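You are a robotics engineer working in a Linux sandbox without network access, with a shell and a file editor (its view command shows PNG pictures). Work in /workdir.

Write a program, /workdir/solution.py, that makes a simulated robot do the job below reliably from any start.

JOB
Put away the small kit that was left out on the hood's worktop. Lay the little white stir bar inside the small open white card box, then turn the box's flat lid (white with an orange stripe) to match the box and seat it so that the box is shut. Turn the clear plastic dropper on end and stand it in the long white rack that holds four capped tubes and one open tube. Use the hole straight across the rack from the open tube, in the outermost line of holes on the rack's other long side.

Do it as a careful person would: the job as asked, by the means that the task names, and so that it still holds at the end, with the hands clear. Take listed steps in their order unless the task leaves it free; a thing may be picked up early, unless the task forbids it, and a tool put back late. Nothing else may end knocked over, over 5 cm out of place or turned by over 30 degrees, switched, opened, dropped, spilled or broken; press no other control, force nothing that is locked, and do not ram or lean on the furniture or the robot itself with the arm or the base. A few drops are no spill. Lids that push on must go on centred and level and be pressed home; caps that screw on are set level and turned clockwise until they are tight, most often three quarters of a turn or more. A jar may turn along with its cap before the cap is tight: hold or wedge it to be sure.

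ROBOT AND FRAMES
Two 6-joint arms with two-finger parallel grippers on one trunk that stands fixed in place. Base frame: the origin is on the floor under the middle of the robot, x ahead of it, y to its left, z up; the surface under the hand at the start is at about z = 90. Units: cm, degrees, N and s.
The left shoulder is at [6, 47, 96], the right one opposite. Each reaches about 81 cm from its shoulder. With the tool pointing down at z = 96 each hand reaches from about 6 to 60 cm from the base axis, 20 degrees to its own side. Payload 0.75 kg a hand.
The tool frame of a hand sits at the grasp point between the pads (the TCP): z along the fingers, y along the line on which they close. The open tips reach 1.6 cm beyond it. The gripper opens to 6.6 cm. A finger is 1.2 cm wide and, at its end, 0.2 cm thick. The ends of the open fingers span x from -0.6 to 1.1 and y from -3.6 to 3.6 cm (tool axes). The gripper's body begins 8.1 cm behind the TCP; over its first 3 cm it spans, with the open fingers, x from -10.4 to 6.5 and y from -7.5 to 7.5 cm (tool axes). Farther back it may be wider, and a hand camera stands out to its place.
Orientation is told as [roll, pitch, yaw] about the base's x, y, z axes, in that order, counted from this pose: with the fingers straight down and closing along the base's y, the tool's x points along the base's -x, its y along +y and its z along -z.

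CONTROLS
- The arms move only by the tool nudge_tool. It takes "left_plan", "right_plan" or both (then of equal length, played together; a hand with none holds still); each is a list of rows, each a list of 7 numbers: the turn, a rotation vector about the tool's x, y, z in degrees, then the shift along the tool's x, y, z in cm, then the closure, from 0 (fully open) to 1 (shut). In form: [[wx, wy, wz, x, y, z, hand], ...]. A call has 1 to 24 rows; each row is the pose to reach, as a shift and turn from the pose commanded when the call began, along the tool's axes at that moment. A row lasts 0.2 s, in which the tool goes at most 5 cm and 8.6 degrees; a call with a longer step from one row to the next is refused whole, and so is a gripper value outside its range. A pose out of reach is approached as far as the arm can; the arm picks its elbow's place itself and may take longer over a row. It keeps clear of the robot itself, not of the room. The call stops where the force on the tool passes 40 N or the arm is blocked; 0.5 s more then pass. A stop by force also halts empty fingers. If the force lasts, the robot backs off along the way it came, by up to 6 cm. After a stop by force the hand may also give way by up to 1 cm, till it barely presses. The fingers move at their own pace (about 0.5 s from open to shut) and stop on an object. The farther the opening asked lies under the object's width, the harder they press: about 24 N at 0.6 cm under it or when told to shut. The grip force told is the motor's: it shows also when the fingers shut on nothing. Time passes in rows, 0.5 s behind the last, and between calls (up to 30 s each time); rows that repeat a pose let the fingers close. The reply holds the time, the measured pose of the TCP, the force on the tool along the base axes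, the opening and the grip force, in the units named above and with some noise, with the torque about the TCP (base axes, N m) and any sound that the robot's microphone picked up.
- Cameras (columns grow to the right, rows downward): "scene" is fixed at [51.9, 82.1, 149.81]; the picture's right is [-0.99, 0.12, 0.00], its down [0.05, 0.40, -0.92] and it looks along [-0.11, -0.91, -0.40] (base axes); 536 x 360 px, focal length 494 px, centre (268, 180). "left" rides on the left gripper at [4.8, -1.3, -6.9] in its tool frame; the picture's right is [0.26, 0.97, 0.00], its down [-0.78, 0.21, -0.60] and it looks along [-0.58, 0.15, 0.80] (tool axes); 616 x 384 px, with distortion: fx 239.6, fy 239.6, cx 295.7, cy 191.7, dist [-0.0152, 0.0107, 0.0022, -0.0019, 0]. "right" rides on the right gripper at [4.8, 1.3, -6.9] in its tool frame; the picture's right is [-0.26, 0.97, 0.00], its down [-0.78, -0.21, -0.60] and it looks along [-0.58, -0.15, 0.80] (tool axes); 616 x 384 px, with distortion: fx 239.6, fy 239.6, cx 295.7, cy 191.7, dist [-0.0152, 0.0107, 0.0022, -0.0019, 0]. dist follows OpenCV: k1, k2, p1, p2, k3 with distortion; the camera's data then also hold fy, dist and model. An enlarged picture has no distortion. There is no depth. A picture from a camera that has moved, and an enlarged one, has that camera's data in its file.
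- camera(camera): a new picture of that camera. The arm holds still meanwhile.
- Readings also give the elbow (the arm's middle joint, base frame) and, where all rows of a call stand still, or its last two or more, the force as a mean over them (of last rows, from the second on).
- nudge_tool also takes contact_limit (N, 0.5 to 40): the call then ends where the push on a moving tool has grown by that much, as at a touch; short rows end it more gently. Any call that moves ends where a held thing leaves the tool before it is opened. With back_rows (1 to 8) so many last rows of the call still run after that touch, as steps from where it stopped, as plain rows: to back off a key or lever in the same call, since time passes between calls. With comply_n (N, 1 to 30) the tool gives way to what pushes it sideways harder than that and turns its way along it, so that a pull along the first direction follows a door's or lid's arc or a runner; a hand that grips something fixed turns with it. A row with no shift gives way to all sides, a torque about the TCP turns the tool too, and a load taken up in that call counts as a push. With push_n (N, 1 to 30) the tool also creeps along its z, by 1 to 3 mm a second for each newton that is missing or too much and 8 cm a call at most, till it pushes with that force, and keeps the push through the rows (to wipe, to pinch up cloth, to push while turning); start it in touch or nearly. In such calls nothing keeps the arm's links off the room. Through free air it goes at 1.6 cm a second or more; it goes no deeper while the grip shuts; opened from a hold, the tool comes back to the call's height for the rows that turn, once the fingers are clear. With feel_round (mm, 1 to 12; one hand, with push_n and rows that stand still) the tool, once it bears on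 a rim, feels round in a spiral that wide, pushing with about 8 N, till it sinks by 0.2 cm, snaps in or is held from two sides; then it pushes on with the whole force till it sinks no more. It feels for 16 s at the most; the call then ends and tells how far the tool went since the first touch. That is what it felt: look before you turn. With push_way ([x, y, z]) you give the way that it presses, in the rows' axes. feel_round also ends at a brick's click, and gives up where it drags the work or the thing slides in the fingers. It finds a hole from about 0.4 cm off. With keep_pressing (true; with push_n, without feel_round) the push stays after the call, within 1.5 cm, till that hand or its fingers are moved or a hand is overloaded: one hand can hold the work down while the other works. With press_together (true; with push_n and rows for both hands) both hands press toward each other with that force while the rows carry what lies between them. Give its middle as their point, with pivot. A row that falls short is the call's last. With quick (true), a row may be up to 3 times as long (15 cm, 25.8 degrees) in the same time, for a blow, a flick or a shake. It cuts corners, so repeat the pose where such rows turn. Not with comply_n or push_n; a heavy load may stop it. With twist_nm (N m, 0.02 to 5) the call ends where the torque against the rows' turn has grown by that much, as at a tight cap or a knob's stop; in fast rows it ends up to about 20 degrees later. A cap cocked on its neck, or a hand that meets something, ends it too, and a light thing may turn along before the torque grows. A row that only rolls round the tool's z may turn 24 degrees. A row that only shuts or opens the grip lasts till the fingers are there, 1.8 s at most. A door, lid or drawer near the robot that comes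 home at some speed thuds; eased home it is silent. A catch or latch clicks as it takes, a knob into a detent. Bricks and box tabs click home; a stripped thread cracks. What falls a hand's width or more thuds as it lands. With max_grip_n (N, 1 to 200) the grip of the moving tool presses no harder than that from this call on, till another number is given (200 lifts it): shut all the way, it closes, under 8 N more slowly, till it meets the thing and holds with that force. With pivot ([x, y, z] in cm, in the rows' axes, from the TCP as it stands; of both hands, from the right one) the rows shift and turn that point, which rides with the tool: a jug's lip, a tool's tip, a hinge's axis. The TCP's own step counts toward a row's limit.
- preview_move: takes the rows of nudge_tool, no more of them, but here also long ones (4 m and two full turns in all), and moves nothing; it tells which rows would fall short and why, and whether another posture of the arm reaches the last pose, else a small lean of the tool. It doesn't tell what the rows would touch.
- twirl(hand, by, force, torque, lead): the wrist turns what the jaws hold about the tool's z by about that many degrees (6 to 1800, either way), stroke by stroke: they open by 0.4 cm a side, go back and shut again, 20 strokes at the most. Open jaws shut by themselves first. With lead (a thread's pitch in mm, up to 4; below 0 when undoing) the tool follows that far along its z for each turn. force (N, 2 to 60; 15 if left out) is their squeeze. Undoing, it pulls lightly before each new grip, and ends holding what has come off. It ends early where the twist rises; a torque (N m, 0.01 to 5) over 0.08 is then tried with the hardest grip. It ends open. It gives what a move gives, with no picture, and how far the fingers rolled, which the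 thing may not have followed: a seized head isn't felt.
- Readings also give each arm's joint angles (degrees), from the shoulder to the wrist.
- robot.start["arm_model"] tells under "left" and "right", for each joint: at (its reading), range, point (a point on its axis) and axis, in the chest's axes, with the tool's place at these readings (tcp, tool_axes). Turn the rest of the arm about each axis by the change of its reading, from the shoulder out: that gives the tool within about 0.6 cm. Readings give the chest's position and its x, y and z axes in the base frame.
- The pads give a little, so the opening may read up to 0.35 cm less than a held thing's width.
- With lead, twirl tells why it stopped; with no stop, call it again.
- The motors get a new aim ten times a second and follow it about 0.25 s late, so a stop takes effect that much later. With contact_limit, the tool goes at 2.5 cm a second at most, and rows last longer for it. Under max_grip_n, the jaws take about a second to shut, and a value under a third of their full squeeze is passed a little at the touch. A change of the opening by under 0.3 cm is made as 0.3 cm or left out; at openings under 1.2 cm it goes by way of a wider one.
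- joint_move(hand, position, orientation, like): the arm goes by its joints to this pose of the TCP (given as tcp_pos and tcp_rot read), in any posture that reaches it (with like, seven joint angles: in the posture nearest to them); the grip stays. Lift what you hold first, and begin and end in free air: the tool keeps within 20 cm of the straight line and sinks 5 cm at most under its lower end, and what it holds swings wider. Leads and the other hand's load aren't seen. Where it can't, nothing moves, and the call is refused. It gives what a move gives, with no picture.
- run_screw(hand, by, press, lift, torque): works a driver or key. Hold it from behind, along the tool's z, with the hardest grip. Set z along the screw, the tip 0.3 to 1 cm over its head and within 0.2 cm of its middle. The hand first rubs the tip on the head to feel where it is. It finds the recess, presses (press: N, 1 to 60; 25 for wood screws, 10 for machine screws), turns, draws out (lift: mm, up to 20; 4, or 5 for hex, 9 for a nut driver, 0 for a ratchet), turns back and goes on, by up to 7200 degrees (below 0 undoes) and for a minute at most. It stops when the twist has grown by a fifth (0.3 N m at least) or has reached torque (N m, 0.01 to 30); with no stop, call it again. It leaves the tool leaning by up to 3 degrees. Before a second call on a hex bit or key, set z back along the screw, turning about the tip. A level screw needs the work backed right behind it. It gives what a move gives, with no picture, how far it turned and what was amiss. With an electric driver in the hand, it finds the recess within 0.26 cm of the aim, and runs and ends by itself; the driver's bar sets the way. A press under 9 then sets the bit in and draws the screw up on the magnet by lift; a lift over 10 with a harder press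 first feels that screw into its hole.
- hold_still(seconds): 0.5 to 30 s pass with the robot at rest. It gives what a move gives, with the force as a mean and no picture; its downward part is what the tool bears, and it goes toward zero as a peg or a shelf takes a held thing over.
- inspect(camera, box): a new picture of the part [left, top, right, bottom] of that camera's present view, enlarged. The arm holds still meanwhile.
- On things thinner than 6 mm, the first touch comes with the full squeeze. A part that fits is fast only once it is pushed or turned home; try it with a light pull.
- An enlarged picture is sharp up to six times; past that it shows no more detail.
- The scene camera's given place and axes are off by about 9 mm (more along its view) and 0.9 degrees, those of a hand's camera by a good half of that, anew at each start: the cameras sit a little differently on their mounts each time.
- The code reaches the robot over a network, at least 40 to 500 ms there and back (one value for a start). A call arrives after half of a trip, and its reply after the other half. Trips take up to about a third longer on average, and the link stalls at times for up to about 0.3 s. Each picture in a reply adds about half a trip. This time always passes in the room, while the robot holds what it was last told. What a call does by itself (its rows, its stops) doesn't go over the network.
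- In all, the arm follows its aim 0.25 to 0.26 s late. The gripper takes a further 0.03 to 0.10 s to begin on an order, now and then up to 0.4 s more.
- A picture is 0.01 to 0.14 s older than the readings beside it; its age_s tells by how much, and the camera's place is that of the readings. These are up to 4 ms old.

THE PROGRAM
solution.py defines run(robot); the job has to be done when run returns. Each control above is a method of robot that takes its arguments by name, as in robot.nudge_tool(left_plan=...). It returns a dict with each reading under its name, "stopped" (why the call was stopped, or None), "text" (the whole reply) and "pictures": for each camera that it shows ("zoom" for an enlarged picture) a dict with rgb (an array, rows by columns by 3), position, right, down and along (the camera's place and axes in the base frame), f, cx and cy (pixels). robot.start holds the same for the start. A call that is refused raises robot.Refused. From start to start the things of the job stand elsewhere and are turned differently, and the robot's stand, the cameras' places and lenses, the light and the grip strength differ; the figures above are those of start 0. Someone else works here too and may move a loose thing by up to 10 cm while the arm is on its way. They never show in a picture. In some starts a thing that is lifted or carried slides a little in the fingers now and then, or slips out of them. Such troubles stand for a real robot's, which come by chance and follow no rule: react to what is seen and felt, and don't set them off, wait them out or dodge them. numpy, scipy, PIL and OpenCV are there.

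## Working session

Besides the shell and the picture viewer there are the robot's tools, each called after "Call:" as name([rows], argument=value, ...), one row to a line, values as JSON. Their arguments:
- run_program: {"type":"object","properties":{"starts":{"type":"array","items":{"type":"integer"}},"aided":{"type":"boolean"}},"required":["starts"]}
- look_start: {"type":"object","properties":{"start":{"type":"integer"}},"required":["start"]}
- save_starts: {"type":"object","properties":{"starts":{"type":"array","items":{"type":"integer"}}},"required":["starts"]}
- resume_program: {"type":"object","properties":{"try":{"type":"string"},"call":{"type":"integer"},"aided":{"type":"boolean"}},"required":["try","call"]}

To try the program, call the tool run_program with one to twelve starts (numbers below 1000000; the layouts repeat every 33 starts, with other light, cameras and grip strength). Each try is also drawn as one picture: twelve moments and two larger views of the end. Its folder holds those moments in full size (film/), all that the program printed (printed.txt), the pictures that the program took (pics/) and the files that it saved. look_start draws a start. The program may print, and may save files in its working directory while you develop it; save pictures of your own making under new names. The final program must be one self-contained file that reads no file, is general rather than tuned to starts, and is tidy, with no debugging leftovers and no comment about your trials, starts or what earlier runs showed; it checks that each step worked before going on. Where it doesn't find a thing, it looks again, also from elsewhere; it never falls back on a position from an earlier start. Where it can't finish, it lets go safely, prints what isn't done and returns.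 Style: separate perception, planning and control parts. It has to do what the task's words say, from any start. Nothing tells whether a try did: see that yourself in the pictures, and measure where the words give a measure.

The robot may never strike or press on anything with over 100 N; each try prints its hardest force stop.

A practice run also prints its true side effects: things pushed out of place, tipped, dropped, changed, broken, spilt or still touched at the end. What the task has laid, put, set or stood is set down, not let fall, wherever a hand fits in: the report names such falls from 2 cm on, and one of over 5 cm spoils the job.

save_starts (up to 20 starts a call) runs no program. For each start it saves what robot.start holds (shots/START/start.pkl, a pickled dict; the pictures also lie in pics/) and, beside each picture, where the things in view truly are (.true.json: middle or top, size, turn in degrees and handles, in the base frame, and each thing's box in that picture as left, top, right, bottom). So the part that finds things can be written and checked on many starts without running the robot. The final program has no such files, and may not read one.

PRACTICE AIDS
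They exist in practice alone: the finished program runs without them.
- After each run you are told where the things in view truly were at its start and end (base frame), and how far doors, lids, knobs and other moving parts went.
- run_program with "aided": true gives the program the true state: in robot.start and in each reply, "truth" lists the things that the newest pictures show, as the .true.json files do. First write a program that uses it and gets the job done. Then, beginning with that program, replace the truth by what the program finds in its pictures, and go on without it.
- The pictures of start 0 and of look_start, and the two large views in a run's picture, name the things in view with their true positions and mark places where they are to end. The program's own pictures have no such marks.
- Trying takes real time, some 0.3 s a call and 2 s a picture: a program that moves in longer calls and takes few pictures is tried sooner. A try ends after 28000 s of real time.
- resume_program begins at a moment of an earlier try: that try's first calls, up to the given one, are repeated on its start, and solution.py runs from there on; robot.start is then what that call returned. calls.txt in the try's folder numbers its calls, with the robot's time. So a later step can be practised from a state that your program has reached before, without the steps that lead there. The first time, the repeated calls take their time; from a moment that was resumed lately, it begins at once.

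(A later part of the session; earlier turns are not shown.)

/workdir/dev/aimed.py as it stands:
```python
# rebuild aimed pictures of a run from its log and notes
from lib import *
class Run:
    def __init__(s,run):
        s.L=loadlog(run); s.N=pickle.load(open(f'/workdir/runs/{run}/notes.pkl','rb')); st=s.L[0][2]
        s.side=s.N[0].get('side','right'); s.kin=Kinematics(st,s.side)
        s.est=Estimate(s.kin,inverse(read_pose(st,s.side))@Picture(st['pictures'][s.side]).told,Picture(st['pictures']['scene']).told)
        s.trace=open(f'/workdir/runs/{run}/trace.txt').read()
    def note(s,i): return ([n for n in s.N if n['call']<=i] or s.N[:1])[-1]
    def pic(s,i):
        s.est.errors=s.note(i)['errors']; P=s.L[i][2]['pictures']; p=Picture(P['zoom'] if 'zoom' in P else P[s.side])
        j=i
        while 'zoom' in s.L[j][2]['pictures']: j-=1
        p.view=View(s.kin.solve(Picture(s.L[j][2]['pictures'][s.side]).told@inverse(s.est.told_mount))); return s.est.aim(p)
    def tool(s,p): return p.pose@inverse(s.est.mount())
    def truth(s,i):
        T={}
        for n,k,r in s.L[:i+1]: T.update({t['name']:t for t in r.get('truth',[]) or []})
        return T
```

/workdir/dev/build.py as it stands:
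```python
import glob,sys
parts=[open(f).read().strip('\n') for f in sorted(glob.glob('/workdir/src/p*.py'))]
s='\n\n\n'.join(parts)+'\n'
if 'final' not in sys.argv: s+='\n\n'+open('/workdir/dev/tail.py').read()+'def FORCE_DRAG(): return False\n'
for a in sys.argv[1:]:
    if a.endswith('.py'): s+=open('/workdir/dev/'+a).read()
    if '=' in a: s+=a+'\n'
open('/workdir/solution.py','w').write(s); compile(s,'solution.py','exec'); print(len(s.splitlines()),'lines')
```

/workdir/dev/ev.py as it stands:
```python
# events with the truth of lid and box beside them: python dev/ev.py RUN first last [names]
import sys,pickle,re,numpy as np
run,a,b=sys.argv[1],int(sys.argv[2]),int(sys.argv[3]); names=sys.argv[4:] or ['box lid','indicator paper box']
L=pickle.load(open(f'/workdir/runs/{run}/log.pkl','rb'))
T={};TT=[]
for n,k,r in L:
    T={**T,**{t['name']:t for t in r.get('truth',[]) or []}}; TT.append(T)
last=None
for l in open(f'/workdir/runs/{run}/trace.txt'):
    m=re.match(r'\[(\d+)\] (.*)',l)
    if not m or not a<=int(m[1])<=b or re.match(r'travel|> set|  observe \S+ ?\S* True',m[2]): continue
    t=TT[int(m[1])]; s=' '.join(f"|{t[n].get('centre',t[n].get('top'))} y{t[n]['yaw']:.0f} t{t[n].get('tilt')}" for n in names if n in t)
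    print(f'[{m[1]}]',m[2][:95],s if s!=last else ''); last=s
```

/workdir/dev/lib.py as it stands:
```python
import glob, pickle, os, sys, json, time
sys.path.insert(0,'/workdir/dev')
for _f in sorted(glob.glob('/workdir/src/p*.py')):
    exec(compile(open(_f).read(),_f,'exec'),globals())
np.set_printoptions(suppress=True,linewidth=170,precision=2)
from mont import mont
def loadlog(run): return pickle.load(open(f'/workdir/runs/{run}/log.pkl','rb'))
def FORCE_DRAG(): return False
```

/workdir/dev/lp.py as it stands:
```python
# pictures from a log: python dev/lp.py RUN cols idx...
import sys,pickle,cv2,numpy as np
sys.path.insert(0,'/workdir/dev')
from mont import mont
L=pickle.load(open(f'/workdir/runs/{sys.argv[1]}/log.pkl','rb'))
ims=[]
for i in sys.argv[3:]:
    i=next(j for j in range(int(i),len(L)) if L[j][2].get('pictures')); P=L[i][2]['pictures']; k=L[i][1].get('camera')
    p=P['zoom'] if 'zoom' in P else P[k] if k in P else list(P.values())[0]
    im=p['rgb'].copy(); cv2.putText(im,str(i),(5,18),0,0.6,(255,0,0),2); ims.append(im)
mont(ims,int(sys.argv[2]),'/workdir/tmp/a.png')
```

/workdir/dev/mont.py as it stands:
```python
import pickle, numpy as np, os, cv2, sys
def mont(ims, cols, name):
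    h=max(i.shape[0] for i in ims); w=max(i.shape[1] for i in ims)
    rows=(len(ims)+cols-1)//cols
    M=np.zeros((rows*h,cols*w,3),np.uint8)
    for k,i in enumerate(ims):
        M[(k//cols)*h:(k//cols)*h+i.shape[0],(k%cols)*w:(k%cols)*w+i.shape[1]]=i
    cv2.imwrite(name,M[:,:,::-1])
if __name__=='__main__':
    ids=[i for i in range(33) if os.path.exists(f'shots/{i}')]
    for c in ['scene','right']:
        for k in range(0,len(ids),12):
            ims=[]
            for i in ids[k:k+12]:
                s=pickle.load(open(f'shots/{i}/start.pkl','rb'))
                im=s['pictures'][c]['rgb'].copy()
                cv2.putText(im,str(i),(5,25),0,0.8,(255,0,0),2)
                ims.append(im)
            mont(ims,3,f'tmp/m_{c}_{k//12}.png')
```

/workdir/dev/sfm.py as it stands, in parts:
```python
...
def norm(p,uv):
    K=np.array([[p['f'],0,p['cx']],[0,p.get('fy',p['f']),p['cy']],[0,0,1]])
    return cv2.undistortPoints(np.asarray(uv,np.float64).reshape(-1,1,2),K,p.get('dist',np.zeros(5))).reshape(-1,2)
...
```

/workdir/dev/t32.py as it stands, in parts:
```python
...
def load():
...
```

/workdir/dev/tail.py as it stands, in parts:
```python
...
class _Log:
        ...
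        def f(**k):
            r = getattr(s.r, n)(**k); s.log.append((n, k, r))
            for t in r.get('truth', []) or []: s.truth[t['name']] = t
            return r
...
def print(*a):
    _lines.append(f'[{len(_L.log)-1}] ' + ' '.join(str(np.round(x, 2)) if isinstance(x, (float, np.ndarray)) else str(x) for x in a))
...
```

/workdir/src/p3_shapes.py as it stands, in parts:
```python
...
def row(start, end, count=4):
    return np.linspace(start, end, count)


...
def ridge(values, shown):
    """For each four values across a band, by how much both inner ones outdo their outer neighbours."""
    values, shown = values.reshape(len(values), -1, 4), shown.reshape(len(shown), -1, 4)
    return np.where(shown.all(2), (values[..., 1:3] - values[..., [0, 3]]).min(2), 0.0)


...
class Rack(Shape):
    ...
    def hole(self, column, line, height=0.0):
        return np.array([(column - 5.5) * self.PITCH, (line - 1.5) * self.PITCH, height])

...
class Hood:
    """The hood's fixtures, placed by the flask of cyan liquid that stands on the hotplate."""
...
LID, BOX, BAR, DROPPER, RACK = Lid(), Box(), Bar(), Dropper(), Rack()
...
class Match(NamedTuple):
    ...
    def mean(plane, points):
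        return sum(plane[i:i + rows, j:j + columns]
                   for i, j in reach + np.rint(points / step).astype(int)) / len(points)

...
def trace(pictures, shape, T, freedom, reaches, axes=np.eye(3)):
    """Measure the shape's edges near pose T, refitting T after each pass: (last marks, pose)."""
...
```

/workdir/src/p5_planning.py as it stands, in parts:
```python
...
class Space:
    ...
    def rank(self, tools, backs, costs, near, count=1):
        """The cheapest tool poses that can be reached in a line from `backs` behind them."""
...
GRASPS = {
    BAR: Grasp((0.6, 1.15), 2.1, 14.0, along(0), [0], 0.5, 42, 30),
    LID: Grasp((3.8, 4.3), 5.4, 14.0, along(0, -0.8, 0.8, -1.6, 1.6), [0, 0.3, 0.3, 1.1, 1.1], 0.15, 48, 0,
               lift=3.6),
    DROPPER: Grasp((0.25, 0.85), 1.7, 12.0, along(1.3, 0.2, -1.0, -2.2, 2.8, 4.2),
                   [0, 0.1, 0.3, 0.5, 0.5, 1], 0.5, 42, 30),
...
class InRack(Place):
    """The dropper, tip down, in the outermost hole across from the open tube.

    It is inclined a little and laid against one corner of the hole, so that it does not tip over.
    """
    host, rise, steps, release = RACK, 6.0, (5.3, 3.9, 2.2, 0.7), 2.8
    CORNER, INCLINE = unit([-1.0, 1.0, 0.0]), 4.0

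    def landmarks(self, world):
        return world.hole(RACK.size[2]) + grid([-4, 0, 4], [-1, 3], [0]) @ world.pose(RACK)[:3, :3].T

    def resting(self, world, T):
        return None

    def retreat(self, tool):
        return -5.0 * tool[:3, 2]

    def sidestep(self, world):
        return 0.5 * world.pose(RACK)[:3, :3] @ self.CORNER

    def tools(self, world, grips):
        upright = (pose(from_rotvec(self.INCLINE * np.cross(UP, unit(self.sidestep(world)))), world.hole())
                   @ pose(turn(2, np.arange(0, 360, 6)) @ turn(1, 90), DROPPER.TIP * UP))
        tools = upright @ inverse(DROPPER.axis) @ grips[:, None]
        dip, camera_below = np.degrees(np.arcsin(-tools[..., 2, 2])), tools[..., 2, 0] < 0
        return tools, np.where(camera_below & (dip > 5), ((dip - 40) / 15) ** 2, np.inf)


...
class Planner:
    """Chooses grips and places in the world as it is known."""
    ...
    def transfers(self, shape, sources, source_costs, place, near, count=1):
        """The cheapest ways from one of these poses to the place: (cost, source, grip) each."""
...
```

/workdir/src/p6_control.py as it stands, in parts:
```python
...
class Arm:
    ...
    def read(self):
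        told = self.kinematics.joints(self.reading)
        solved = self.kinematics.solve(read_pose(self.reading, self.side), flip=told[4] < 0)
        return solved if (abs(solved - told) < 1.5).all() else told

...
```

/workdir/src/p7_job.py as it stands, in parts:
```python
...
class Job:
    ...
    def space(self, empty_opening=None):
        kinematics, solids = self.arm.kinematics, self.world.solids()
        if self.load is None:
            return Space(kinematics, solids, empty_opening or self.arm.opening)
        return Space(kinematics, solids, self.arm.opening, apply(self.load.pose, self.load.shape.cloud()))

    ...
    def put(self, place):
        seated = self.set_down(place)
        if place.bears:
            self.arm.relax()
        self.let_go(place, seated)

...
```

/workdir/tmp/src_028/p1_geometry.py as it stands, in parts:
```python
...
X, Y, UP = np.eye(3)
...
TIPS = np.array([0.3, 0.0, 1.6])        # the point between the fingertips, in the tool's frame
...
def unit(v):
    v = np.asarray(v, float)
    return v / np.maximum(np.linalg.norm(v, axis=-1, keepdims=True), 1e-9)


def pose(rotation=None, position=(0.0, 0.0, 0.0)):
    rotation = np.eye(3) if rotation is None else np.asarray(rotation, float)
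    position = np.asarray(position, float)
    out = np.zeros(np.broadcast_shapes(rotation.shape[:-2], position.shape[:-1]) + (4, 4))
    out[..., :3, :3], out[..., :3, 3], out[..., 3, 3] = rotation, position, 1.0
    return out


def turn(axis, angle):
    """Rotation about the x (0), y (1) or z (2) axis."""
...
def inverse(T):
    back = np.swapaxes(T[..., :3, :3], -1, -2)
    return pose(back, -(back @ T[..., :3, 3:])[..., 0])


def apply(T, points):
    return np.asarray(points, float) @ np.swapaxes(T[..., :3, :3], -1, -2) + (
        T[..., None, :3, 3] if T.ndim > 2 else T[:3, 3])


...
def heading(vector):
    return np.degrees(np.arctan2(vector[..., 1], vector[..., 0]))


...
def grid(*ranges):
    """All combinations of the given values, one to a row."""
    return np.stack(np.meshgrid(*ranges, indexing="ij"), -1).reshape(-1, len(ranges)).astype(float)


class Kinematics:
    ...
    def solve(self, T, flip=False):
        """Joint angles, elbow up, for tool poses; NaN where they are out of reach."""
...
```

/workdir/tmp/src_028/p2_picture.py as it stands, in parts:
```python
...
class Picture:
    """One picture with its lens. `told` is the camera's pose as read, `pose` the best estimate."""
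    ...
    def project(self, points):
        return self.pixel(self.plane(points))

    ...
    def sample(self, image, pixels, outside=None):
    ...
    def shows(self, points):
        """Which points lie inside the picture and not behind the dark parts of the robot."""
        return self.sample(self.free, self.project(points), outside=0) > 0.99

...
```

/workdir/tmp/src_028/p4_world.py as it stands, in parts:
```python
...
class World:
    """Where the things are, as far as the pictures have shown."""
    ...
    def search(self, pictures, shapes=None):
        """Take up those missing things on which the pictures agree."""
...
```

Call:
run_program(starts=[27,21], aided=true)

```text
start 27: the program ran to its end; ended at 228 s after 120 calls; force stops 0; side effects: none; picture: runs/032_start27/film.png
truly, at the start (base frame, cm): stir bar middle [43.8, -12.0, 90.5], turned 153.0 degrees; indicator paper box middle [40.7, -3.6, 91.3], turned -143.0 degrees; dropper middle [53.2, -7.9, 90.7], turned 76.0 degrees; sample rack front hole top [65.2, -6.5, 90.5], turned -92.0 degrees; heat knob middle [37.9, -21.5, 96.6], turned to 0.0 degrees (shut 0.0, open 270.0); stir knob middle [37.9, -31.0, 96.6], turned to 90.0 degrees (shut 0.0, open 270.0); large flask middle [49.8, -26.0, 110.1], turned -104.0 degrees; hotplate stirrer middle [46.3, -26.2, 115.0], turned -90.0 degrees; box lid middle [43.0, 5.0, 90.1], turned -90.0 degrees; hotplate power switch middle [44.9, -34.2, 92.9], turned to 11.0 degrees (shut -11.0, open 11.0); tube cap middle [70.7, -14.3, 99.9], turned -115.0 degrees; tube cap middle [70.8, -12.4, 99.9], turned -70.0 degrees; tube cap middle [70.8, -10.5, 99.9], turned -105.0 degrees; tube cap middle [70.9, -8.6, 99.9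], turned -120.0 degrees; sample tube middle [70.7, -14.3, 95.3], turned -115.0 degrees; rubber stopper middle [66.0, 27.0, 103.7], turned -60.0 degrees
truly, at the end (base frame, cm): stir bar middle [43.8, -12.0, 90.5], turned 153.0 degrees; indicator paper box middle [40.7, -3.6, 91.3], turned -143.0 degrees; dropper middle [66.7, -5.1, 97.6], turned -135.0 degrees; sample rack front hole top [65.6, -6.3, 90.5], turned -90.0 degrees; tube cap middle [71.3, -12.1, 99.9], turned -69.0 degrees; tube cap middle [71.3, -10.2, 99.9], turned -104.0 degrees; tube cap middle [71.3, -14.0, 99.9], turned -114.0 degrees; tube cap middle [71.3, -8.3, 99.9], turned -119.0 degrees; large flask middle [49.8, -26.0, 110.1], turned -104.0 degrees; sample tube middle [71.3, -12.1, 95.3], turned -69.0 degrees; sample tube middle [71.3, -10.2, 95.3], turned -104.0 degrees; sample tube middle [71.3, -14.0, 95.3], turned -114.0 degrees; sample tube middle [71.3, -8.3, 95.3], turned -119.0 degrees; blank tube middle [71.3, -6.4, 94.5], turned -89.0 degrees; sample rack middle [68.5, -5.4, 92.6], turned -90.0 degrees; hotplate stirrer middle [46.3, -26.2, 115.0], turned -90.0 degrees
truly, parts that move: heat knob turns from 0 (shut) to 270 (open) degrees: 0 at the start, 0 to 0 on the way, 0 at the end; stir knob turns from 0 (shut) to 270 (open) degrees: 90 at the start, 90 to 90 on the way, 90 at the end; hotplate power switch turns from -11 (shut) to 11 (open) degrees: 11 at the start, 11 to 11 on the way, 11 at the end
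Traceback (most recent call last):
  File "solution.py", line 2431, in run
    try: _run(_L)
         ~~~~^^^^
  File "solution.py", line 2460, in _run
    job.right_dropper(T,place); there=True
    ~~~~~~~~~~~~~~~~~^^^^^^^^^
  File "solution.py", line 2162, in right_dropper
    raise Trouble("no grip rights the leaning dropper")
<run_path>.Trouble: no grip rights the leaning dropper

[120] EXP 9 tilt 75 yaw -139.0 c [0.8 0.8 7.6] rack [68.6, -5.3, 92.6] -> tilt 62 yaw -135.0 c [1.1 1.2 7.1] rack [68.5, -5.4, 92.6] seen 27.12
[120] Traceback (most recent call last):
  File "solution.py", line 2431, in run
    try: _run(_L)
         ~~~~^^^^
  File "solution.py", line 2460,  cpu 34s calls 121

start 21: the program ran to its end; ended at 2064 s after 770 calls; force stops 0; side effects: none; picture: runs/032_start21/film.png
truly, at the start (base frame, cm): stir bar middle [41.4, -15.2, 90.5], turned -55.0 degrees; indicator paper box middle [56.0, -13.7, 91.3], turned -7.0 degrees; dropper middle [62.1, -12.4, 90.7], turned 90.0 degrees; sample rack front hole top [70.2, -11.5, 90.5], turned -92.0 degrees; heat knob middle [42.9, -26.5, 96.6], turned to 0.0 degrees (shut 0.0, open 270.0); stir knob middle [42.9, -36.0, 96.6], turned to 90.0 degrees (shut 0.0, open 270.0); large flask middle [54.8, -31.0, 110.1], turned -104.0 degrees; hotplate stirrer middle [51.3, -31.2, 115.0], turned -90.0 degrees; box lid middle [48.0, 0.0, 90.1], turned -90.0 degrees; small beaker middle [70.0, 46.0, 93.6], turned -125.0 degrees; teaspoon middle [68.5, 65.5, 90.7], turned -84.0 degrees; battery balance tare key middle [75.1, 54.1, 93.6], slid to -0.0 (shut 0.0, open 0.2); rubber stopper middle [71.0, 22.0, 103.7], turned -60.0 degrees; mixer switch middle [75.1, 32.6, 92.9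], turned to -11.0 degrees (shut -11.0, open 11.0); small flask middle [71.0, 22.0, 96.8], turned -60.0 degrees
truly, at the end (base frame, cm): stir bar middle [41.4, -15.2, 90.5], turned -55.0 degrees; indicator paper box middle [56.1, -15.1, 91.3], turned -4.0 degrees; dropper middle [55.3, -12.4, 93.1], turned 104.0 degrees; sample rack front hole top [70.2, -11.5, 90.5], turned -92.0 degrees; large flask middle [54.8, -31.0, 110.1], turned -104.0 degrees; heat knob middle [42.9, -26.5, 96.6], turned to 0.0 degrees (shut 0.0, open 270.0); hotplate stirrer middle [51.3, -31.2, 115.0], turned -90.0 degrees; stir knob middle [42.9, -36.0, 96.6], turned to 90.0 degrees (shut 0.0, open 270.0); box lid middle [48.0, 0.0, 90.1], turned -90.0 degrees; tube cap middle [75.8, -15.5, 99.9], turned -105.0 degrees; tube cap middle [75.8, -17.4, 99.9], turned -70.0 degrees; tube cap middle [75.9, -13.6, 99.9], turned -120.0 degrees; tube cap middle [75.7, -19.3, 99.9], turned -115.0 degrees; sample tube middle [75.8, -15.5, 95.3], turned -105.0 degrees; sample tube middle [75.8, -17.4, 95.3], turned -70.0 degrees; sample tube middle [75.9, -13.6, 95.3], turned -120.0 degrees
truly, parts that move: heat knob turns from 0 (shut) to 270 (open) degrees: 0 at the start, 0 to 0 on the way, 0 at the end; stir knob turns from 0 (shut) to 270 (open) degrees: 90 at the start, 90 to 90 on the way, 90 at the end; battery balance tare key slides from 0 (shut) to 2 (open) mm: -0 at the start, -0 to -0 on the way, -0 at the end; mixer switch turns from -11 (shut) to 11 (open) degrees: -11 at the start, -11 to -11 on the way, -11 at the end
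in _run
    InRack.INCLINE=_INC[0]; job.attempt(first)
                            ~~~~~~~~~~~^^^^^^^
  File "solution.py", line 2367, in attempt
    return step()
  File "solution.py", line 2446, in first
    job.find(DROPPER,RACK)
    ~~~~~~~~^^^^^^^^^^^^^^
  File "solution.py", line 2051, in find
    raise Missing(f"the {shape.name} was not found")
<run_path>.Missing: the dropper was not found

481] Trying again: the dropper could not be seen from close by.
[536] Trying again: the dropper could not be seen from close by.
[595] Trying again: the dropper could not be seen from close by.
[648] Trying again: the fingers missed the dropper.
[689] Trying again: the fingers missed the dropper.
[731] Trying again: the fingers missed the dropper.
[770] Traceback (most recent call last):
  File "solution.py", line 2431, in run
    try: _run(_L)
         ~~~~^^^^
  File "solution.py", line 2452,  cpu 353s calls 771
```

```bash
cd /workdir && python dev/ev.py 032_start21 40 175 dropper 'indicator paper box' | cut -c1-190 | head -50; python dev/ev.py 032_start27 95 121 dropper 'sample rack' | cut -c1-190
```

```text
[55] touch 0.17 [-0.04 -0.05 -0.17 -0.3   0.18 -0.18] |[62.1, -12.4, 90.7] y90 t0 |[56.0, -13.7, 91.3] y-7 t0
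[56] width 0.56 |[62.3, -12.4, 90.7] y90 t6 |[56.0, -13.7, 91.3] y-7 t0
[58] held [-0.    0.55 -0.   -0.    0.   -6.67] [0.25 0.33] |[61.3, -12.5, 92.5] y90 t6 |[56.0, -13.7, 91.3] y-7 t0
[59] Trying again: a move was cut short (stopped in row 11 (right hand): the held thing left the too |[55.3, -11.6, 93.3] y77 t2 |[56.0, -13.7, 91.3] y-8 t0
[59]   world.lose dropper 
[66]   world.put dropper [ 56.33 -12.05  90.  ] 78.7 
[66] > pick dropper OnTable 
[71]   observe dropper False missing [] 
[71] > study dropper 
[74]   world.put dropper [ 54.69 -11.69  90.  ] 76.77 
[79]   observe dropper False missing [] 
[79] > study dropper 
[83]   observe dropper False missing [] 
[83]   world.lose dropper 
[100]   world.put dropper [ 56.39 -10.22  90.  ] 78.7 
[104]   observe dropper False missing [] 
[104] > study dropper 
[108]   observe dropper False missing [] 
[108]   world.lose dropper 
[114]   world.put dropper [ 55.82 -11.54  90.  ] 78.8 
[119]   observe dropper False missing [] 
[119] > study dropper 
[122]   world.put dropper [ 54.95 -11.53  90.  ] 77.11 
[127]   observe dropper False missing [] 
[127] > study dropper 
[130]   world.put dropper [ 56.14 -13.27  90.  ] 78.56 
[131]   world.put dropper [ 56.26 -13.75  90.  ] 79.32 
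[131] Trying again: the dropper could not be seen from close by. 
[133] > pick dropper OnTable 
[137]   observe dropper False missing [] 
[137] > study dropper 
[141]   observe dropper False missing [] 
[141]   world.lose dropper 
[160]   world.put dropper [ 56.51 -10.28  90.  ] 80.0 
[168]   observe dropper False missing [] 
[168] > study dropper 
[172]   observe dropper False missing [] 
[172]   world.lose dropper 
[104] above [-0.04 -0.01 -0.87 -0.12 -0.12  0.12] |[66.0, -5.7, 99.1] y-138 t80 |[68.2, -5.6, 92.6] y-92 t0
[110] touch -0.21 [-0.24 -0.06  0.21 -0.32  0.78 -0.11] |[66.5, -5.4, 98.1] y-139 t75 |[68.6, -5.3, 92.6] y-91 t0
[110] > let_go InRack ndarray 
[120] standing 0.35 [0.32 0.4  0.  ] |[66.7, -5.1, 97.6] y-135 t62 |[68.5, -5.4, 92.6] y-90 t0
[120] EXP 9 tilt 75 yaw -139.0 c [0.8 0.8 7.6] rack [68.6, -5.3, 92.6] -> tilt 62 yaw -135.0 c [1.1 1 
[120] Traceback (most recent call last): 
```

```bash
cd /workdir && python dev/lp.py 032_start21 2 48 58 && cat > /tmp/t.py <<'E'
from aimed import *
R=Run('032_start21')
for i in range(46,61):
    n,k,r=R.L[i]
    if n=='nudge_tool': print(i,r['right_tcp_pos'],r['right_tcp_rot'],r['right_width'],r['right_grip_force'],[ (t['centre'],t['yaw'],t['tilt']) for t in r['truth'] if t['name'] in('dropper',)],r['stopped'])
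n=R.note(58); print(n['load'], apply(inverse(n['load'][1]),TIPS))
print(R.note(52)['stays']['dropper'][:3,3], R.note(52)['stays']['box'][:3,3])
E
dev/x /tmp/t.py
```

```text
46 [60.94, -8.62, 93.23] [-19.9, -27.0, 98.6] 1.68 0.0 [([62.1, -12.4, 90.7], 90.0, 0)] None
47 [60.93, -8.61, 93.21] [-19.9, -27.0, 98.6] 1.68 0.1 [([62.1, -12.4, 90.7], 90.0, 0)] None
48 [60.92, -8.6, 93.19] [-19.9, -27.0, 98.6] 1.68 0.0 [([62.1, -12.4, 90.7], 90.0, 0)] None
49 [60.79, -8.57, 93.39] [-19.1, -27.2, 97.9] 1.68 0.0 [([62.1, -12.4, 90.7], 90.0, 0)] None
50 [60.88, -8.57, 93.56] [-19.6, -27.0, 98.5] 1.68 0.0 [([62.1, -12.4, 90.7], 90.0, 0)] None
51 [61.14, -8.63, 92.45] [-19.7, -27.2, 98.7] 1.68 0.0 [([62.1, -12.4, 90.7], 90.0, 0)] None
52 [61.14, -8.59, 92.35] [-19.7, -27.2, 98.6] 1.68 0.0 [([62.1, -12.4, 90.7], 90.0, 0)] None
53 [61.27, -8.55, 91.84] [-19.4, -27.1, 98.5] 1.68 0.2 [([62.1, -12.4, 90.7], 90.0, 0)] None
54 [61.31, -8.54, 91.81] [-19.5, -27.1, 98.5] 1.68 0.1 [([62.1, -12.4, 90.7], 90.0, 0)] None
55 [61.43, -8.52, 91.75] [-19.8, -27.4, 98.8] 1.72 0.7 [([62.1, -12.4, 90.7], 90.0, 0)] None
56 [61.61, -8.51, 91.61] [-20.2, -27.4, 98.9] 0.56 14.2 [([62.3, -12.4, 90.7], 90.0, 6)] None
57 [60.62, -8.6, 93.47] [-19.4, -27.2, 98.5] 0.56 14.4 [([61.3, -12.5, 92.5], 90.0, 6)] None
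59 [51.56, -2.5, 96.39] [-10.1, -29.1, 92.9] 0.0 26.1 [([55.3, -11.6, 93.3], 77.0, 2)] stopped in row 11 (right hand): the held thing left the tool; the commanded pose is now the measured one
60 [51.55, -2.52, 98.61] [-9.9, -29.1, 92.5] 0.0 26.2 [([55.3, -11.6, 93.3], 77.0, 2)] None
('dropper', array([[-0.86, -0.1 , -0.5 ,  4.18],
       [ 0.02,  0.97, -0.24,  0.08],
       [ 0.51, -0.22, -0.83, -0.3 ],
       [ 0.  ,  0.  ,  0.  ,  1.  ]])) [ 4.3  -0.08  0.38]
[ 61.88 -11.81  90.  ] [ 55.83 -13.25  90.  ]
```

View /workdir/tmp/a.png

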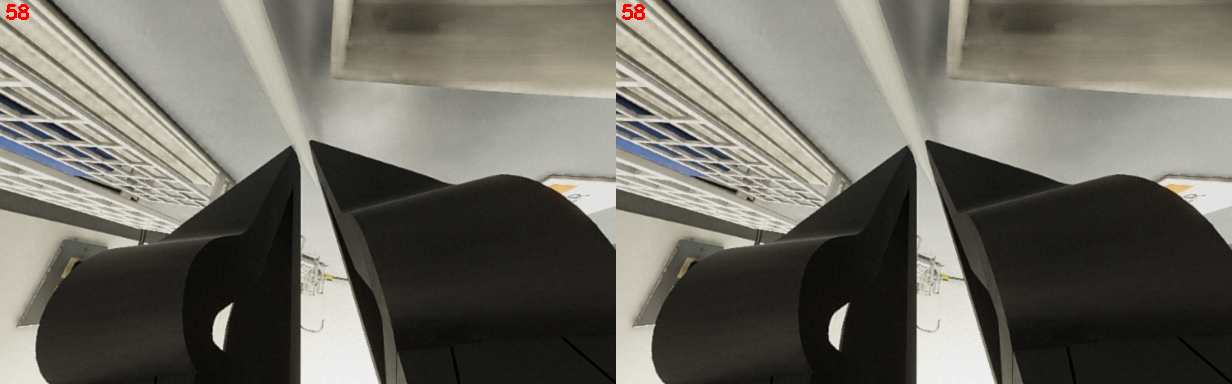

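```bash
cd /workdir && cat > /tmp/t.py <<'E'
import glob,re,collections
car=collections.Counter();sl=collections.defaultdict(list)
for d in sorted(glob.glob('/workdir/runs/0*_start*')):
    try: tr=open(d+'/trace.txt').read().split('\n')
    except Exception: continue
    cur=None;n=0;ph=''
    for l in tr:
        m=re.search(r'> pick (stir bar|lid|box|dropper)',l)
        if m: cur=m[1];n+=1;car[cur]+=1;ph='pick'
        m=re.search(r'> (set_down|press_home)',l)
        if m: ph=m[1]
        if ('left the too' in l or 'has left the fingers' in l) and 'INJ' not in l: sl[cur].append(d.split('/')[-1].replace('_start','/')+f'#{n}{ph[0:2]}')
print(car)
for k,v in sl.items(): print(k,v)
E
dev/x /tmp/t.py
```

```text
Counter({'dropper': 85, 'lid': 82, 'stir bar': 79, 'box': 16})
lid ['018/0#2se', '018/3#2se', '019/19#2se', '019/21#2se', '019/22#3se', '019/22#4pi', '026/3#2se', '027/21#2se', '027/21#3se', '027/21#3se', '027/27#2se', '027/27#2se', '028/21#2se', '028/21#2se', '028/27#2se']
dropper ['032/21#1se']
```

```bash
cd /workdir && cat > /tmp/t.py <<'E'
from aimed import *
import time
for run in ['028_start27','028_start21','028_start19','028_start34','028_start32','019_start17']:
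    R=Run(run); n=R.N[-1]; R.est.errors=n['errors']
    w=World(R.est,Hood(n['hood'],0.0)); w.missing=[]
    w.put(RACK,n['stays']['rack']); w.put(LID,n['stays']['lid'])
    pl=Planner(R.kin,w); near=R.kin.solve(n['tool']); out=[]
    for corner in ([-1,1,0],[1,-1,0],[-1,-1,0],[1,1,0]):
        InRack.CORNER=unit(corner); InRack.INCLINE=3
        d=w.pose(RACK)[:3,:3]@InRack.CORNER; s=d*np.tan(np.radians(25))
        tip=w.hole(5.2)+0.64*d-4.7*(s+UP); down=-unit(s+UP); ac=unit(np.cross(UP,down))
        T=pose(np.stack([down,ac,np.cross(down,ac)],-1),tip-7.7*down)@inverse(DROPPER.axis)
        spun = T @ DROPPER.axis @ pose(turn(0, np.arange(0, 360, 15))) @ inverse(DROPPER.axis)
        t=time.time(); ways=pl.transfers(DROPPER,spun,np.zeros(len(spun)),InRack(),near)
        g=GRASPS[DROPPER]; sp=pl.space(1.5,DROPPER)
        tools,costs=InRack().tools(w,g.grips[::5]); f=sp.rank(tools.reshape(-1,4,4),6*UP,costs.ravel(),near)
        out.append(f"{heading(d):.0f}: {ways[0][0] if ways else np.inf:.1f} (plain {f[0][0]:.1f})")
    print(run,w.hole().round(0),out)
E
dev/x /tmp/t.py
```

```text
028_start27 [65. -7. 90.] ['43: 4.0 (plain 0.2)', '-137: 1.0 (plain 0.1)', '133: 1.0 (plain 0.1)', '-47: 1.4 (plain 0.3)']
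028_start21 [ 70. -11.  90.] ['44: inf (plain 0.9)', '-136: 1.7 (plain 0.8)', '134: 1.9 (plain 0.7)', '-46: 2.6 (plain 1.0)']
028_start19 [ 66. -17.  90.] ['43: 1.5 (plain 0.0)', '-137: 0.9 (plain 0.0)', '133: 0.9 (plain 0.0)', '-47: 0.8 (plain 0.0)']
028_start34 [ 60. -12.  90.] ['43: 1.1 (plain 0.0)', '-137: 1.0 (plain 0.0)', '133: 0.9 (plain 0.0)', '-47: 0.8 (plain 0.0)']
028_start32 [61. 40. 90.] ['44: 0.7 (plain 0.0)', '-136: 1.1 (plain 0.0)', '134: 0.8 (plain 0.0)', '-46: 0.8 (plain 0.0)']
019_start17 [ 64. -21.  90.] ['44: 1.1 (plain 0.1)', '-136: 0.9 (plain 0.1)', '134: 0.9 (plain 0.1)', '-46: 0.9 (plain 0.1)']
```

```bash
cd /workdir && sed -i 's/CORNER, INCLINE = unit(\[-1.0, 1.0, 0.0\]), 4.0/CORNER, INCLINE = unit([-1.0, -1.0, 0.0]), 3.0/' src/p5_planning.py && python dev/build.py exp_drop.py "_INC=[3,1.5,0,5,-1.5,7,3]"
```

```text
2462 lines
```

Call:
run_program(starts=[27,37], aided=true)

```text
start 27: the program ran to its end; ended at 235 s after 130 calls; force stops 0; side effects: none; picture: runs/033_start27/film.png
truly, at the start (base frame, cm): stir bar middle [43.8, -12.0, 90.5], turned 153.0 degrees; indicator paper box middle [40.7, -3.6, 91.3], turned -143.0 degrees; dropper middle [53.2, -7.9, 90.7], turned 76.0 degrees; sample rack front hole top [65.2, -6.5, 90.5], turned -92.0 degrees; heat knob middle [37.9, -21.5, 96.6], turned to 0.0 degrees (shut 0.0, open 270.0); stir knob middle [37.9, -31.0, 96.6], turned to 90.0 degrees (shut 0.0, open 270.0); large flask middle [49.8, -26.0, 110.1], turned -104.0 degrees; hotplate stirrer middle [46.3, -26.2, 115.0], turned -90.0 degrees; box lid middle [43.0, 5.0, 90.1], turned -90.0 degrees; hotplate power switch middle [44.9, -34.2, 92.9], turned to 11.0 degrees (shut -11.0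, open 11.0); tube cap middle [70.7, -14.3, 99.9], turned -115.0 degrees; tube cap middle [70.8, -12.4, 99.9], turned -70.0 degrees; tube cap middle [70.8, -10.5, 99.9], turned -105.0 degrees; tube cap middle [70.9, -8.6, 99.9], turned -120.0 degrees; sample tube middle [70.7, -14.3, 95.3], turned -115.0 degrees; rubber stopper middle [66.0, 27.0, 103.7], turned -60.0 degrees
truly, at the end (base frame, cm): stir bar middle [43.8, -12.0, 90.5], turned 153.0 degrees; indicator paper box middle [40.7, -3.6, 91.3], turned -143.0 degrees; dropper middle [64.5, -6.0, 98.2], turned -81.0 degrees; sample rack front hole top [65.2, -6.5, 90.5], turned -92.0 degrees; tube cap middle [70.8, -12.3, 99.9], turned -70.0 degrees; tube cap middle [70.8, -10.4, 99.9], turned -105.0 degrees; tube cap middle [70.7, -14.2, 99.9], turned -115.0 degrees; tube cap middle [70.9, -8.5, 99.9], turned -120.0 degrees; large flask middle [49.8, -26.0, 110.1], turned -104.0 degrees; sample tube middle [70.8, -12.3, 95.3], turned -70.0 degrees; sample tube middle [70.8, -10.4, 95.3], turned -105.0 degrees; sample tube middle [70.7, -14.2, 95.3], turned -115.0 degrees; sample tube middle [70.9, -8.5, 95.3], turned -120.0 degrees; blank tube middle [70.9, -6.6, 94.5], turned -90.0 degrees; sample rack middle [68.1, -5.6, 92.6], turned -92.0 degrees; hotplate stirrer middle [46.3, -26.2, 115.0], turned -90.0 degrees
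truly, parts that move: heat knob turns from 0 (shut) to 270 (open) degrees: 0 at the start, 0 to 0 on the way, 0 at the end; stir knob turns from 0 (shut) to 270 (open) degrees: 90 at the start, 90 to 90 on the way, 90 at the end; hotplate power switch turns from -11 (shut) to 11 (open) degrees: 11 at the start, 11 to 11 on the way, 11 at the end
Traceback (most recent call last):
  File "solution.py", line 2431, in run
    try: _run(_L)
         ~~~~^^^^
  File "solution.py", line 2460, in _run
    job.right_dropper(T,place); there=True
    ~~~~~~~~~~~~~~~~~^^^^^^^^^
  File "solution.py", line 2162, in right_dropper
    raise Trouble("no grip rights the leaning dropper")
<run_path>.Trouble: no grip rights the leaning dropper

[130] EXP 3 tilt 89 yaw -94.0 c [-0.6  0.5  7.7] rack [68.1, -5.6, 92.6] -> tilt 89 yaw -81.0 c [-0.7  0.5  7.7] rack [68.1, -5.6, 92.6] seen 28.77
[130] Traceback (most recent call last):
  File "solution.py", line 2431, in run
    try: _run(_L)
         ~~~~^^^^
  File "solution.py", line 2460,  cpu 32s calls 131

start 37: the program ran to its end; ended at 219 s after 116 calls; force stops 0; side effects: none; picture: runs/033_start37/film.png
truly, at the start (base frame, cm): stir bar middle [47.1, -18.7, 90.5], turned 174.0 degrees; indicator paper box middle [46.5, -8.7, 91.3], turned 61.0 degrees; dropper middle [57.3, -9.8, 90.7], turned -95.0 degrees; sample rack front hole top [70.2, -11.5, 90.5], turned -92.0 degrees; heat knob middle [42.9, -26.5, 96.6], turned to 0.0 degrees (shut 0.0, open 270.0); large flask middle [54.8, -31.0, 110.1], turned -104.0 degrees; thermometer middle [54.8, -31.4, 116.6], turned -135.0 degrees; hotplate stirrer middle [51.3, -31.2, 115.0], turned -90.0 degrees; box lid middle [48.0, 0.0, 90.1],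 turned -90.0 degrees; small beaker middle [70.0, 46.0, 93.6], turned -125.0 degrees; teaspoon middle [68.5, 65.5, 90.7], turned -84.0 degrees; battery balance tare key middle [75.1, 54.1, 93.6], slid to -0.0 (shut 0.0, open 0.2); rubber stopper middle [71.0, 22.0, 103.7], turned -60.0 degrees; mixer switch middle [75.1, 32.6, 92.9], turned to -11.0 degrees (shut -11.0, open 11.0); small flask middle [71.0, 22.0, 96.8], turned -60.0 degrees
truly, at the end (base frame, cm): stir bar middle [47.1, -18.7, 90.5], turned 174.0 degrees; indicator paper box middle [46.5, -8.7, 91.3], turned 61.0 degrees; dropper middle [69.4, -10.9, 98.2], turned -56.0 degrees; sample rack front hole top [70.3, -11.5, 90.5], turned -92.0 degrees; tube cap middle [75.8, -17.4, 99.9], turned -70.0 degrees; tube cap middle [75.9, -15.5, 99.9], turned -105.0 degrees; tube cap middle [75.8, -19.3, 99.9], turned -115.0 degrees; tube cap middle [75.9, -13.6, 99.9], turned -120.0 degrees; sample tube middle [75.8, -17.4, 95.3], turned -70.0 degrees; sample tube middle [75.9, -15.5, 95.3], turned -105.0 degrees; sample tube middle [75.7, -19.3, 95.3], turned -115.0 degrees; sample tube middle [75.9, -13.6, 95.3], turned -120.0 degrees; large flask middle [54.8, -31.0, 110.1], turned -104.0 degrees; blank tube middle [76.0, -11.7, 94.5], turned -90.0 degrees; sample rack middle [73.1, -10.6, 92.6], turned -92.0 degrees; thermometer middle [54.8, -31.4, 116.6], turned -135.0 degrees
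truly, parts that move: heat knob turns from 0 (shut) to 270 (open) degrees: 0 at the start, 0 to 0 on the way, 0 at the end; battery balance tare key slides from 0 (shut) to 2 (open) mm: -0 at the start, -0 to -0 on the way, -0 at the end; mixer switch turns from -11 (shut) to 11 (open) degrees: -11 at the start, -11 to -11 on the way, -11 at the end; stir knob turns from 0 (shut) to 270 (open) degrees: 90 at the start, 90 to 90 on the way, 90 at the end
[116] EXP 3 tilt 89 yaw -73.0 c [-0.8  0.6  7.7] rack [73.1, -10.6, 92.6] -> tilt 90 yaw -56.0 c [-0.9  0.6  7.7] rack [73.1, -10.6, 92.6] seen None cpu 34s calls 117
```

```bash
cd /workdir && cat > /tmp/t.py <<'E'
from aimed import *
from mont import mont
import cv2,re
ims=[]
for run in ['033_start27','033_start37']:
    R=Run(run); e=int(re.search(r'\[(\d+)\] EXP',R.trace)[1]); print(re.findall(r'standing.*',R.trace))
    idx=[i for i,(n,k,r) in enumerate(R.L[:e+1]) if n=='camera'][-3:]
    for i in idx:
        p=R.pic(i); ims.append(p.rgb.astype(np.uint8))
mont([ims[i] for i in (0,3,1,4,2,5)],2,'/workdir/tmp/a.png')
E
dev/x /tmp/t.py
```

```text
['standing 0.32 [0.3  0.46 0.  ]']
['standing 0.3 [0.16 0.1  0.  ]']
```

View /workdir/tmp/a.png

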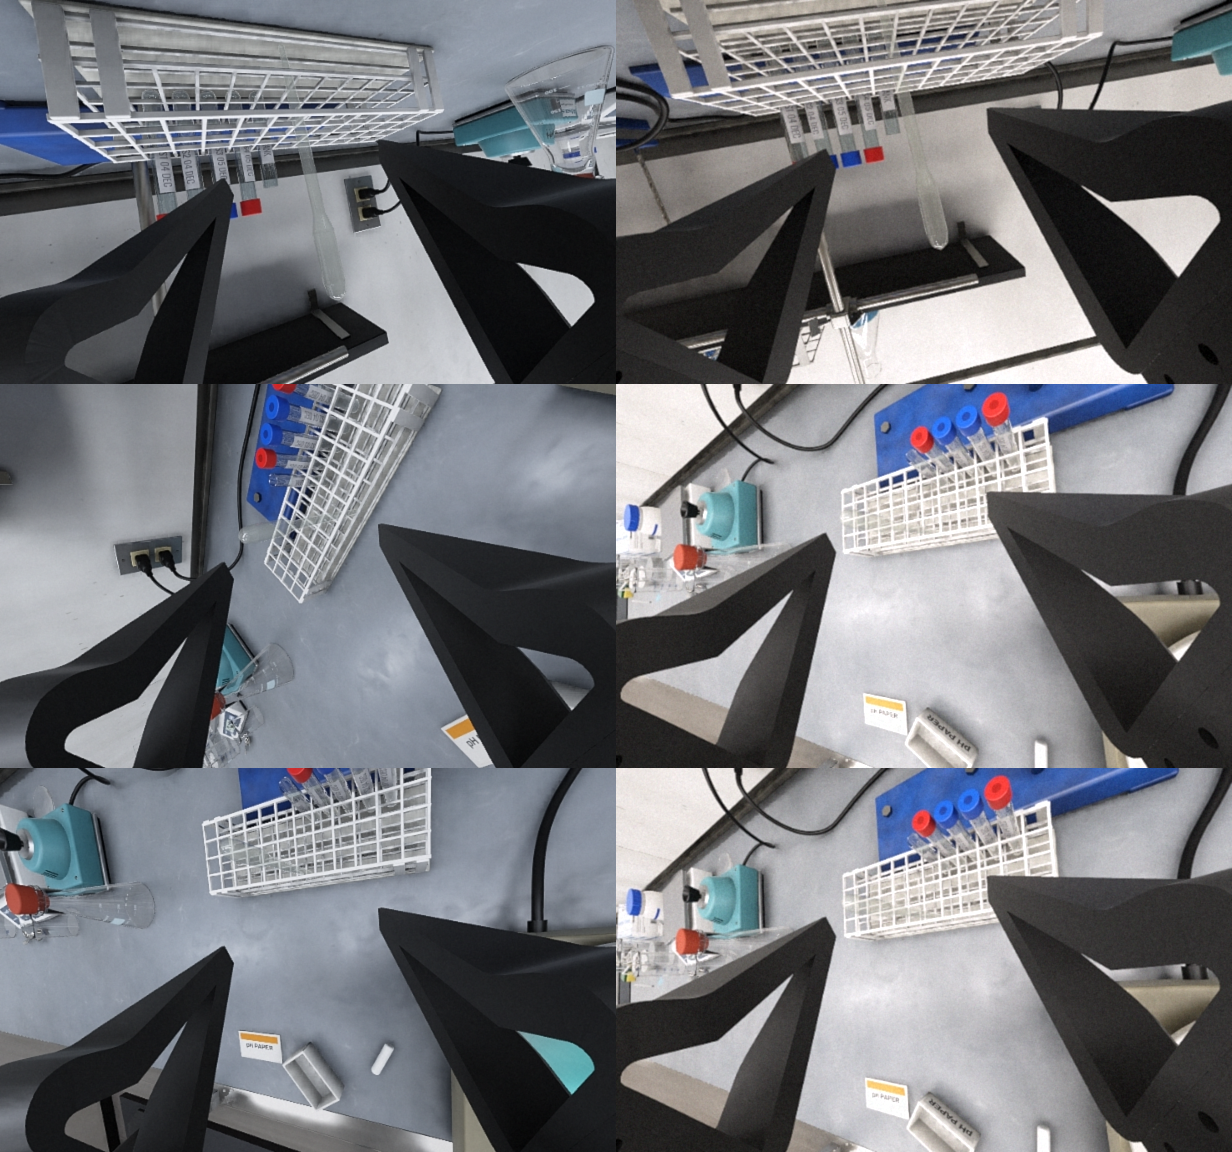

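```bash
cd /workdir && cat > dev/t35.py <<'E'
from aimed import *
import glob,re,pickle,os
def dataset():
    D=[]
    for d in sorted(glob.glob('/workdir/runs/02[78]_start*')+glob.glob('/workdir/runs/03*_start*')+glob.glob('/workdir/runs/01[89]_start*')):
        try: R=Run(d.split('/')[-1])
        except Exception: continue
        for m in re.finditer(r'\[(\d+)\] > let_go InRack',R.trace):
            i0=int(m[1]); i=next((j for j in range(i0,min(i0+6,len(R.L))) if R.L[j][0]=='camera'),None)
            if i is None: continue
            n=R.note(i0); T=R.truth(i)
            if 'rack' not in n['stays']: continue
            c=np.array(T['dropper']['centre'])-T['sample rack front hole']['top']
            if np.hypot(*c[:2])>2.2: continue
            p=R.pic(i); p.channels={}
            D.append((d.split('/')[-1],dict(R.L[i][2]['pictures'][R.side]),p.pose,n['stays']['rack'],c,T['dropper']['tilt']))
    return D
if __name__=='__main__':
    D=dataset(); pickle.dump(D,open('/workdir/tmp/stand.pkl','wb')); print(len(D))
E
dev/x dev/t35.py 2>&1 | tail -3 || true; cat > /tmp/t.py <<'E'
from lib import *
import pickle,cv2
from mont import mont
D=pickle.load(open('/workdir/tmp/stand.pkl','rb')); ims=[]
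for name,data,P,rack,c,t in D[::2][:24]:
    p=Picture(data);p.pose=P
    u=p.project(apply(rack,RACK.hole(6,0,10.5))).astype(int)
    ims.append(cv2.resize(cv2.getRectSubPix(data['rgb'],(130,180),(float(u[0]),float(u[1]))),None,fx=1.2,fy=1.2))
mont(ims,8,'/workdir/tmp/a.png')
E
dev/x /workdir/dev/t35.py; dev/x /tmp/t.py
```

```text
python3.13: can't open file '/workdir/dev/dev/t35.py': [Errno 2] No such file or directory
41
```

View /workdir/tmp/a.png

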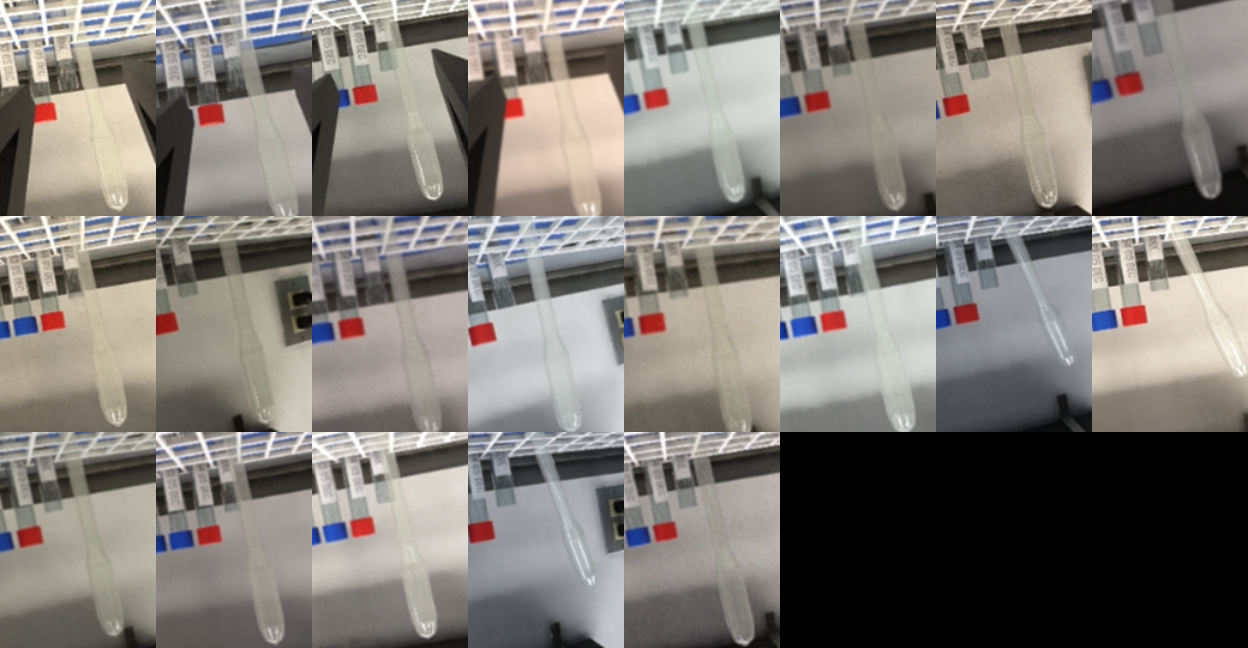

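```bash
cd /workdir && cat > /tmp/t.py <<'E'
from lib import *
import pickle,cv2
D=pickle.load(open('/workdir/tmp/stand.pkl','rb'))
def options(mouth,depth=4.7):
    slopes = grid(row(-0.56, 0.56, 57), row(-0.56, 0.56, 57), [0]); slopes = slopes[np.linalg.norm(slopes, axis=1) < 0.57]
    return slopes, mouth + 0.45 * np.clip(20 * slopes, -1, 1) - depth * (slopes + UP), unit(slopes + UP)
# (station, inner, outer)
ST=np.array([(7.5,0.15,0.65),(8.5,0.15,0.65),(9.5,0.15,0.65),(10.3,0.15,0.65),(12.0,0.4,0.9),(12.8,0.4,0.9),(13.6,0.4,0.9),(14.4,0.4,0.9)])
def score(p,img,tips,axes,c):
    on=tips[:,None]+axes[:,None]*ST[:,:1]; across=unit(np.cross(axes[:,None],p.eye-on))
    off=np.stack([-ST[:,2],-ST[:,1],ST[:,1],ST[:,2]],1)
    pts=on[:,:,None]+off[None,:,:,None]*across[:,:,None]
    ex=ridge(p.sample(img,p.project(pts)),p.shows(pts))
    e=tips[:,None]+axes[:,None]*np.array([[14.6],[15.0],[16.0],[16.4]]); v=p.sample(img,p.project(e)); end=np.where(p.shows(e).all(1),v[:,:2].mean(1)-v[:,2:].mean(1),0)
    ex=np.c_[ex,end,end]
    return np.mean(ex/(abs(ex)+c),1)
for nm,f,c in [('2g-r-b',lambda r,g,b:2*g-r-b,4),('3g-r-2b',lambda r,g,b:3*g-r-2*b,6),('g-b',lambda r,g,b:g-b,3)]:
    out=[];neg=[]
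    for name,data,P,rack,cc,t in D:
        p=Picture(data);p.pose=P
        img=f(*cv2.split(cv2.GaussianBlur(p.rgb,(0,0),1.2)))
        s,tips,axes=options(apply(rack,RACK.hole(6,0,5.2))); v=score(p,img,tips,axes,c); k=v.argmax()
        lean=np.degrees(np.arctan(np.linalg.norm(s,axis=1)))
        other=v[(lean>15)!=(t<75)].max()
        out.append((t,v[k],lean[k],other,*np.degrees(np.arctan(s[k,:2]))))
        # negatives: a mirrored place with no dropper
        s,tips,axes=options(apply(rack,RACK.hole(1,0,5.2))); neg.append(score(p,img,tips,axes,c).max())
    o=np.array(out); print(nm,'score',np.percentile(o[:,1],[0,10,50]).round(2),'margin',np.sort(o[:,1]-o[:,3])[:5].round(2),'neg',np.sort(neg)[-4:].round(2))
    print('  upright lean',np.sort(o[o[:,0]>75,2]).round(0)); print('  wedge',o[o[:,0]<75][:,[2,4,5]].round(0).tolist())
E
dev/x /tmp/t.py
```

```text
2g-r-b score [0.36 0.4  0.48] margin [0.   0.   0.   0.01 0.01] neg [0.13 0.13 0.13 0.14]
  upright lean [ 3.  4.  5.  5.  6.  7.  7.  7.  7.  7.  7.  8.  9.  9. 11. 12. 12. 12. 12. 12. 12. 12. 13. 13. 13. 13. 13. 13. 14. 14. 14. 15. 17. 27.]
  wedge [[22.0, 15.0, 18.0], [23.0, 10.0, 21.0], [29.0, 22.0, 22.0], [28.0, 21.0, 21.0], [29.0, 22.0, 21.0], [28.0, 20.0, 22.0], [27.0, 20.0, 20.0]]
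3g-r-2b score [0.35 0.4  0.52] margin [0.   0.   0.   0.01 0.01] neg [0.15 0.15 0.15 0.16]
  upright lean [ 2.  3.  4.  5.  7.  7.  7.  7.  7.  8.  9.  9. 11. 11. 11. 12. 12. 12. 12. 12. 12. 12. 13. 13. 13. 13. 13. 13. 13. 14. 14. 14. 14. 17.]
  wedge [[22.0, 15.0, 18.0], [23.0, 10.0, 21.0], [29.0, 22.0, 22.0], [29.0, 22.0, 21.0], [28.0, 21.0, 20.0], [26.0, 18.0, 21.0], [27.0, 19.0, 21.0]]
g-b score [0.22 0.34 0.47] margin [0. 0. 0. 0. 0.] neg [0.16 0.16 0.17 0.18]
  upright lean [ 4.  4.  5.  5.  7.  7.  7.  7.  7.  7.  7.  8.  8.  8.  9. 11. 11. 12. 12. 12. 12. 12. 13. 13. 13. 13. 13. 13. 13. 14. 14. 14. 17. 24.]
  wedge [[22.0, 15.0, 18.0], [23.0, 10.0, 21.0], [10.0, 2.0, 10.0], [29.0, 22.0, 21.0], [19.0, 8.0, 18.0], [26.0, 18.0, 21.0], [27.0, 19.0, 21.0]]
```

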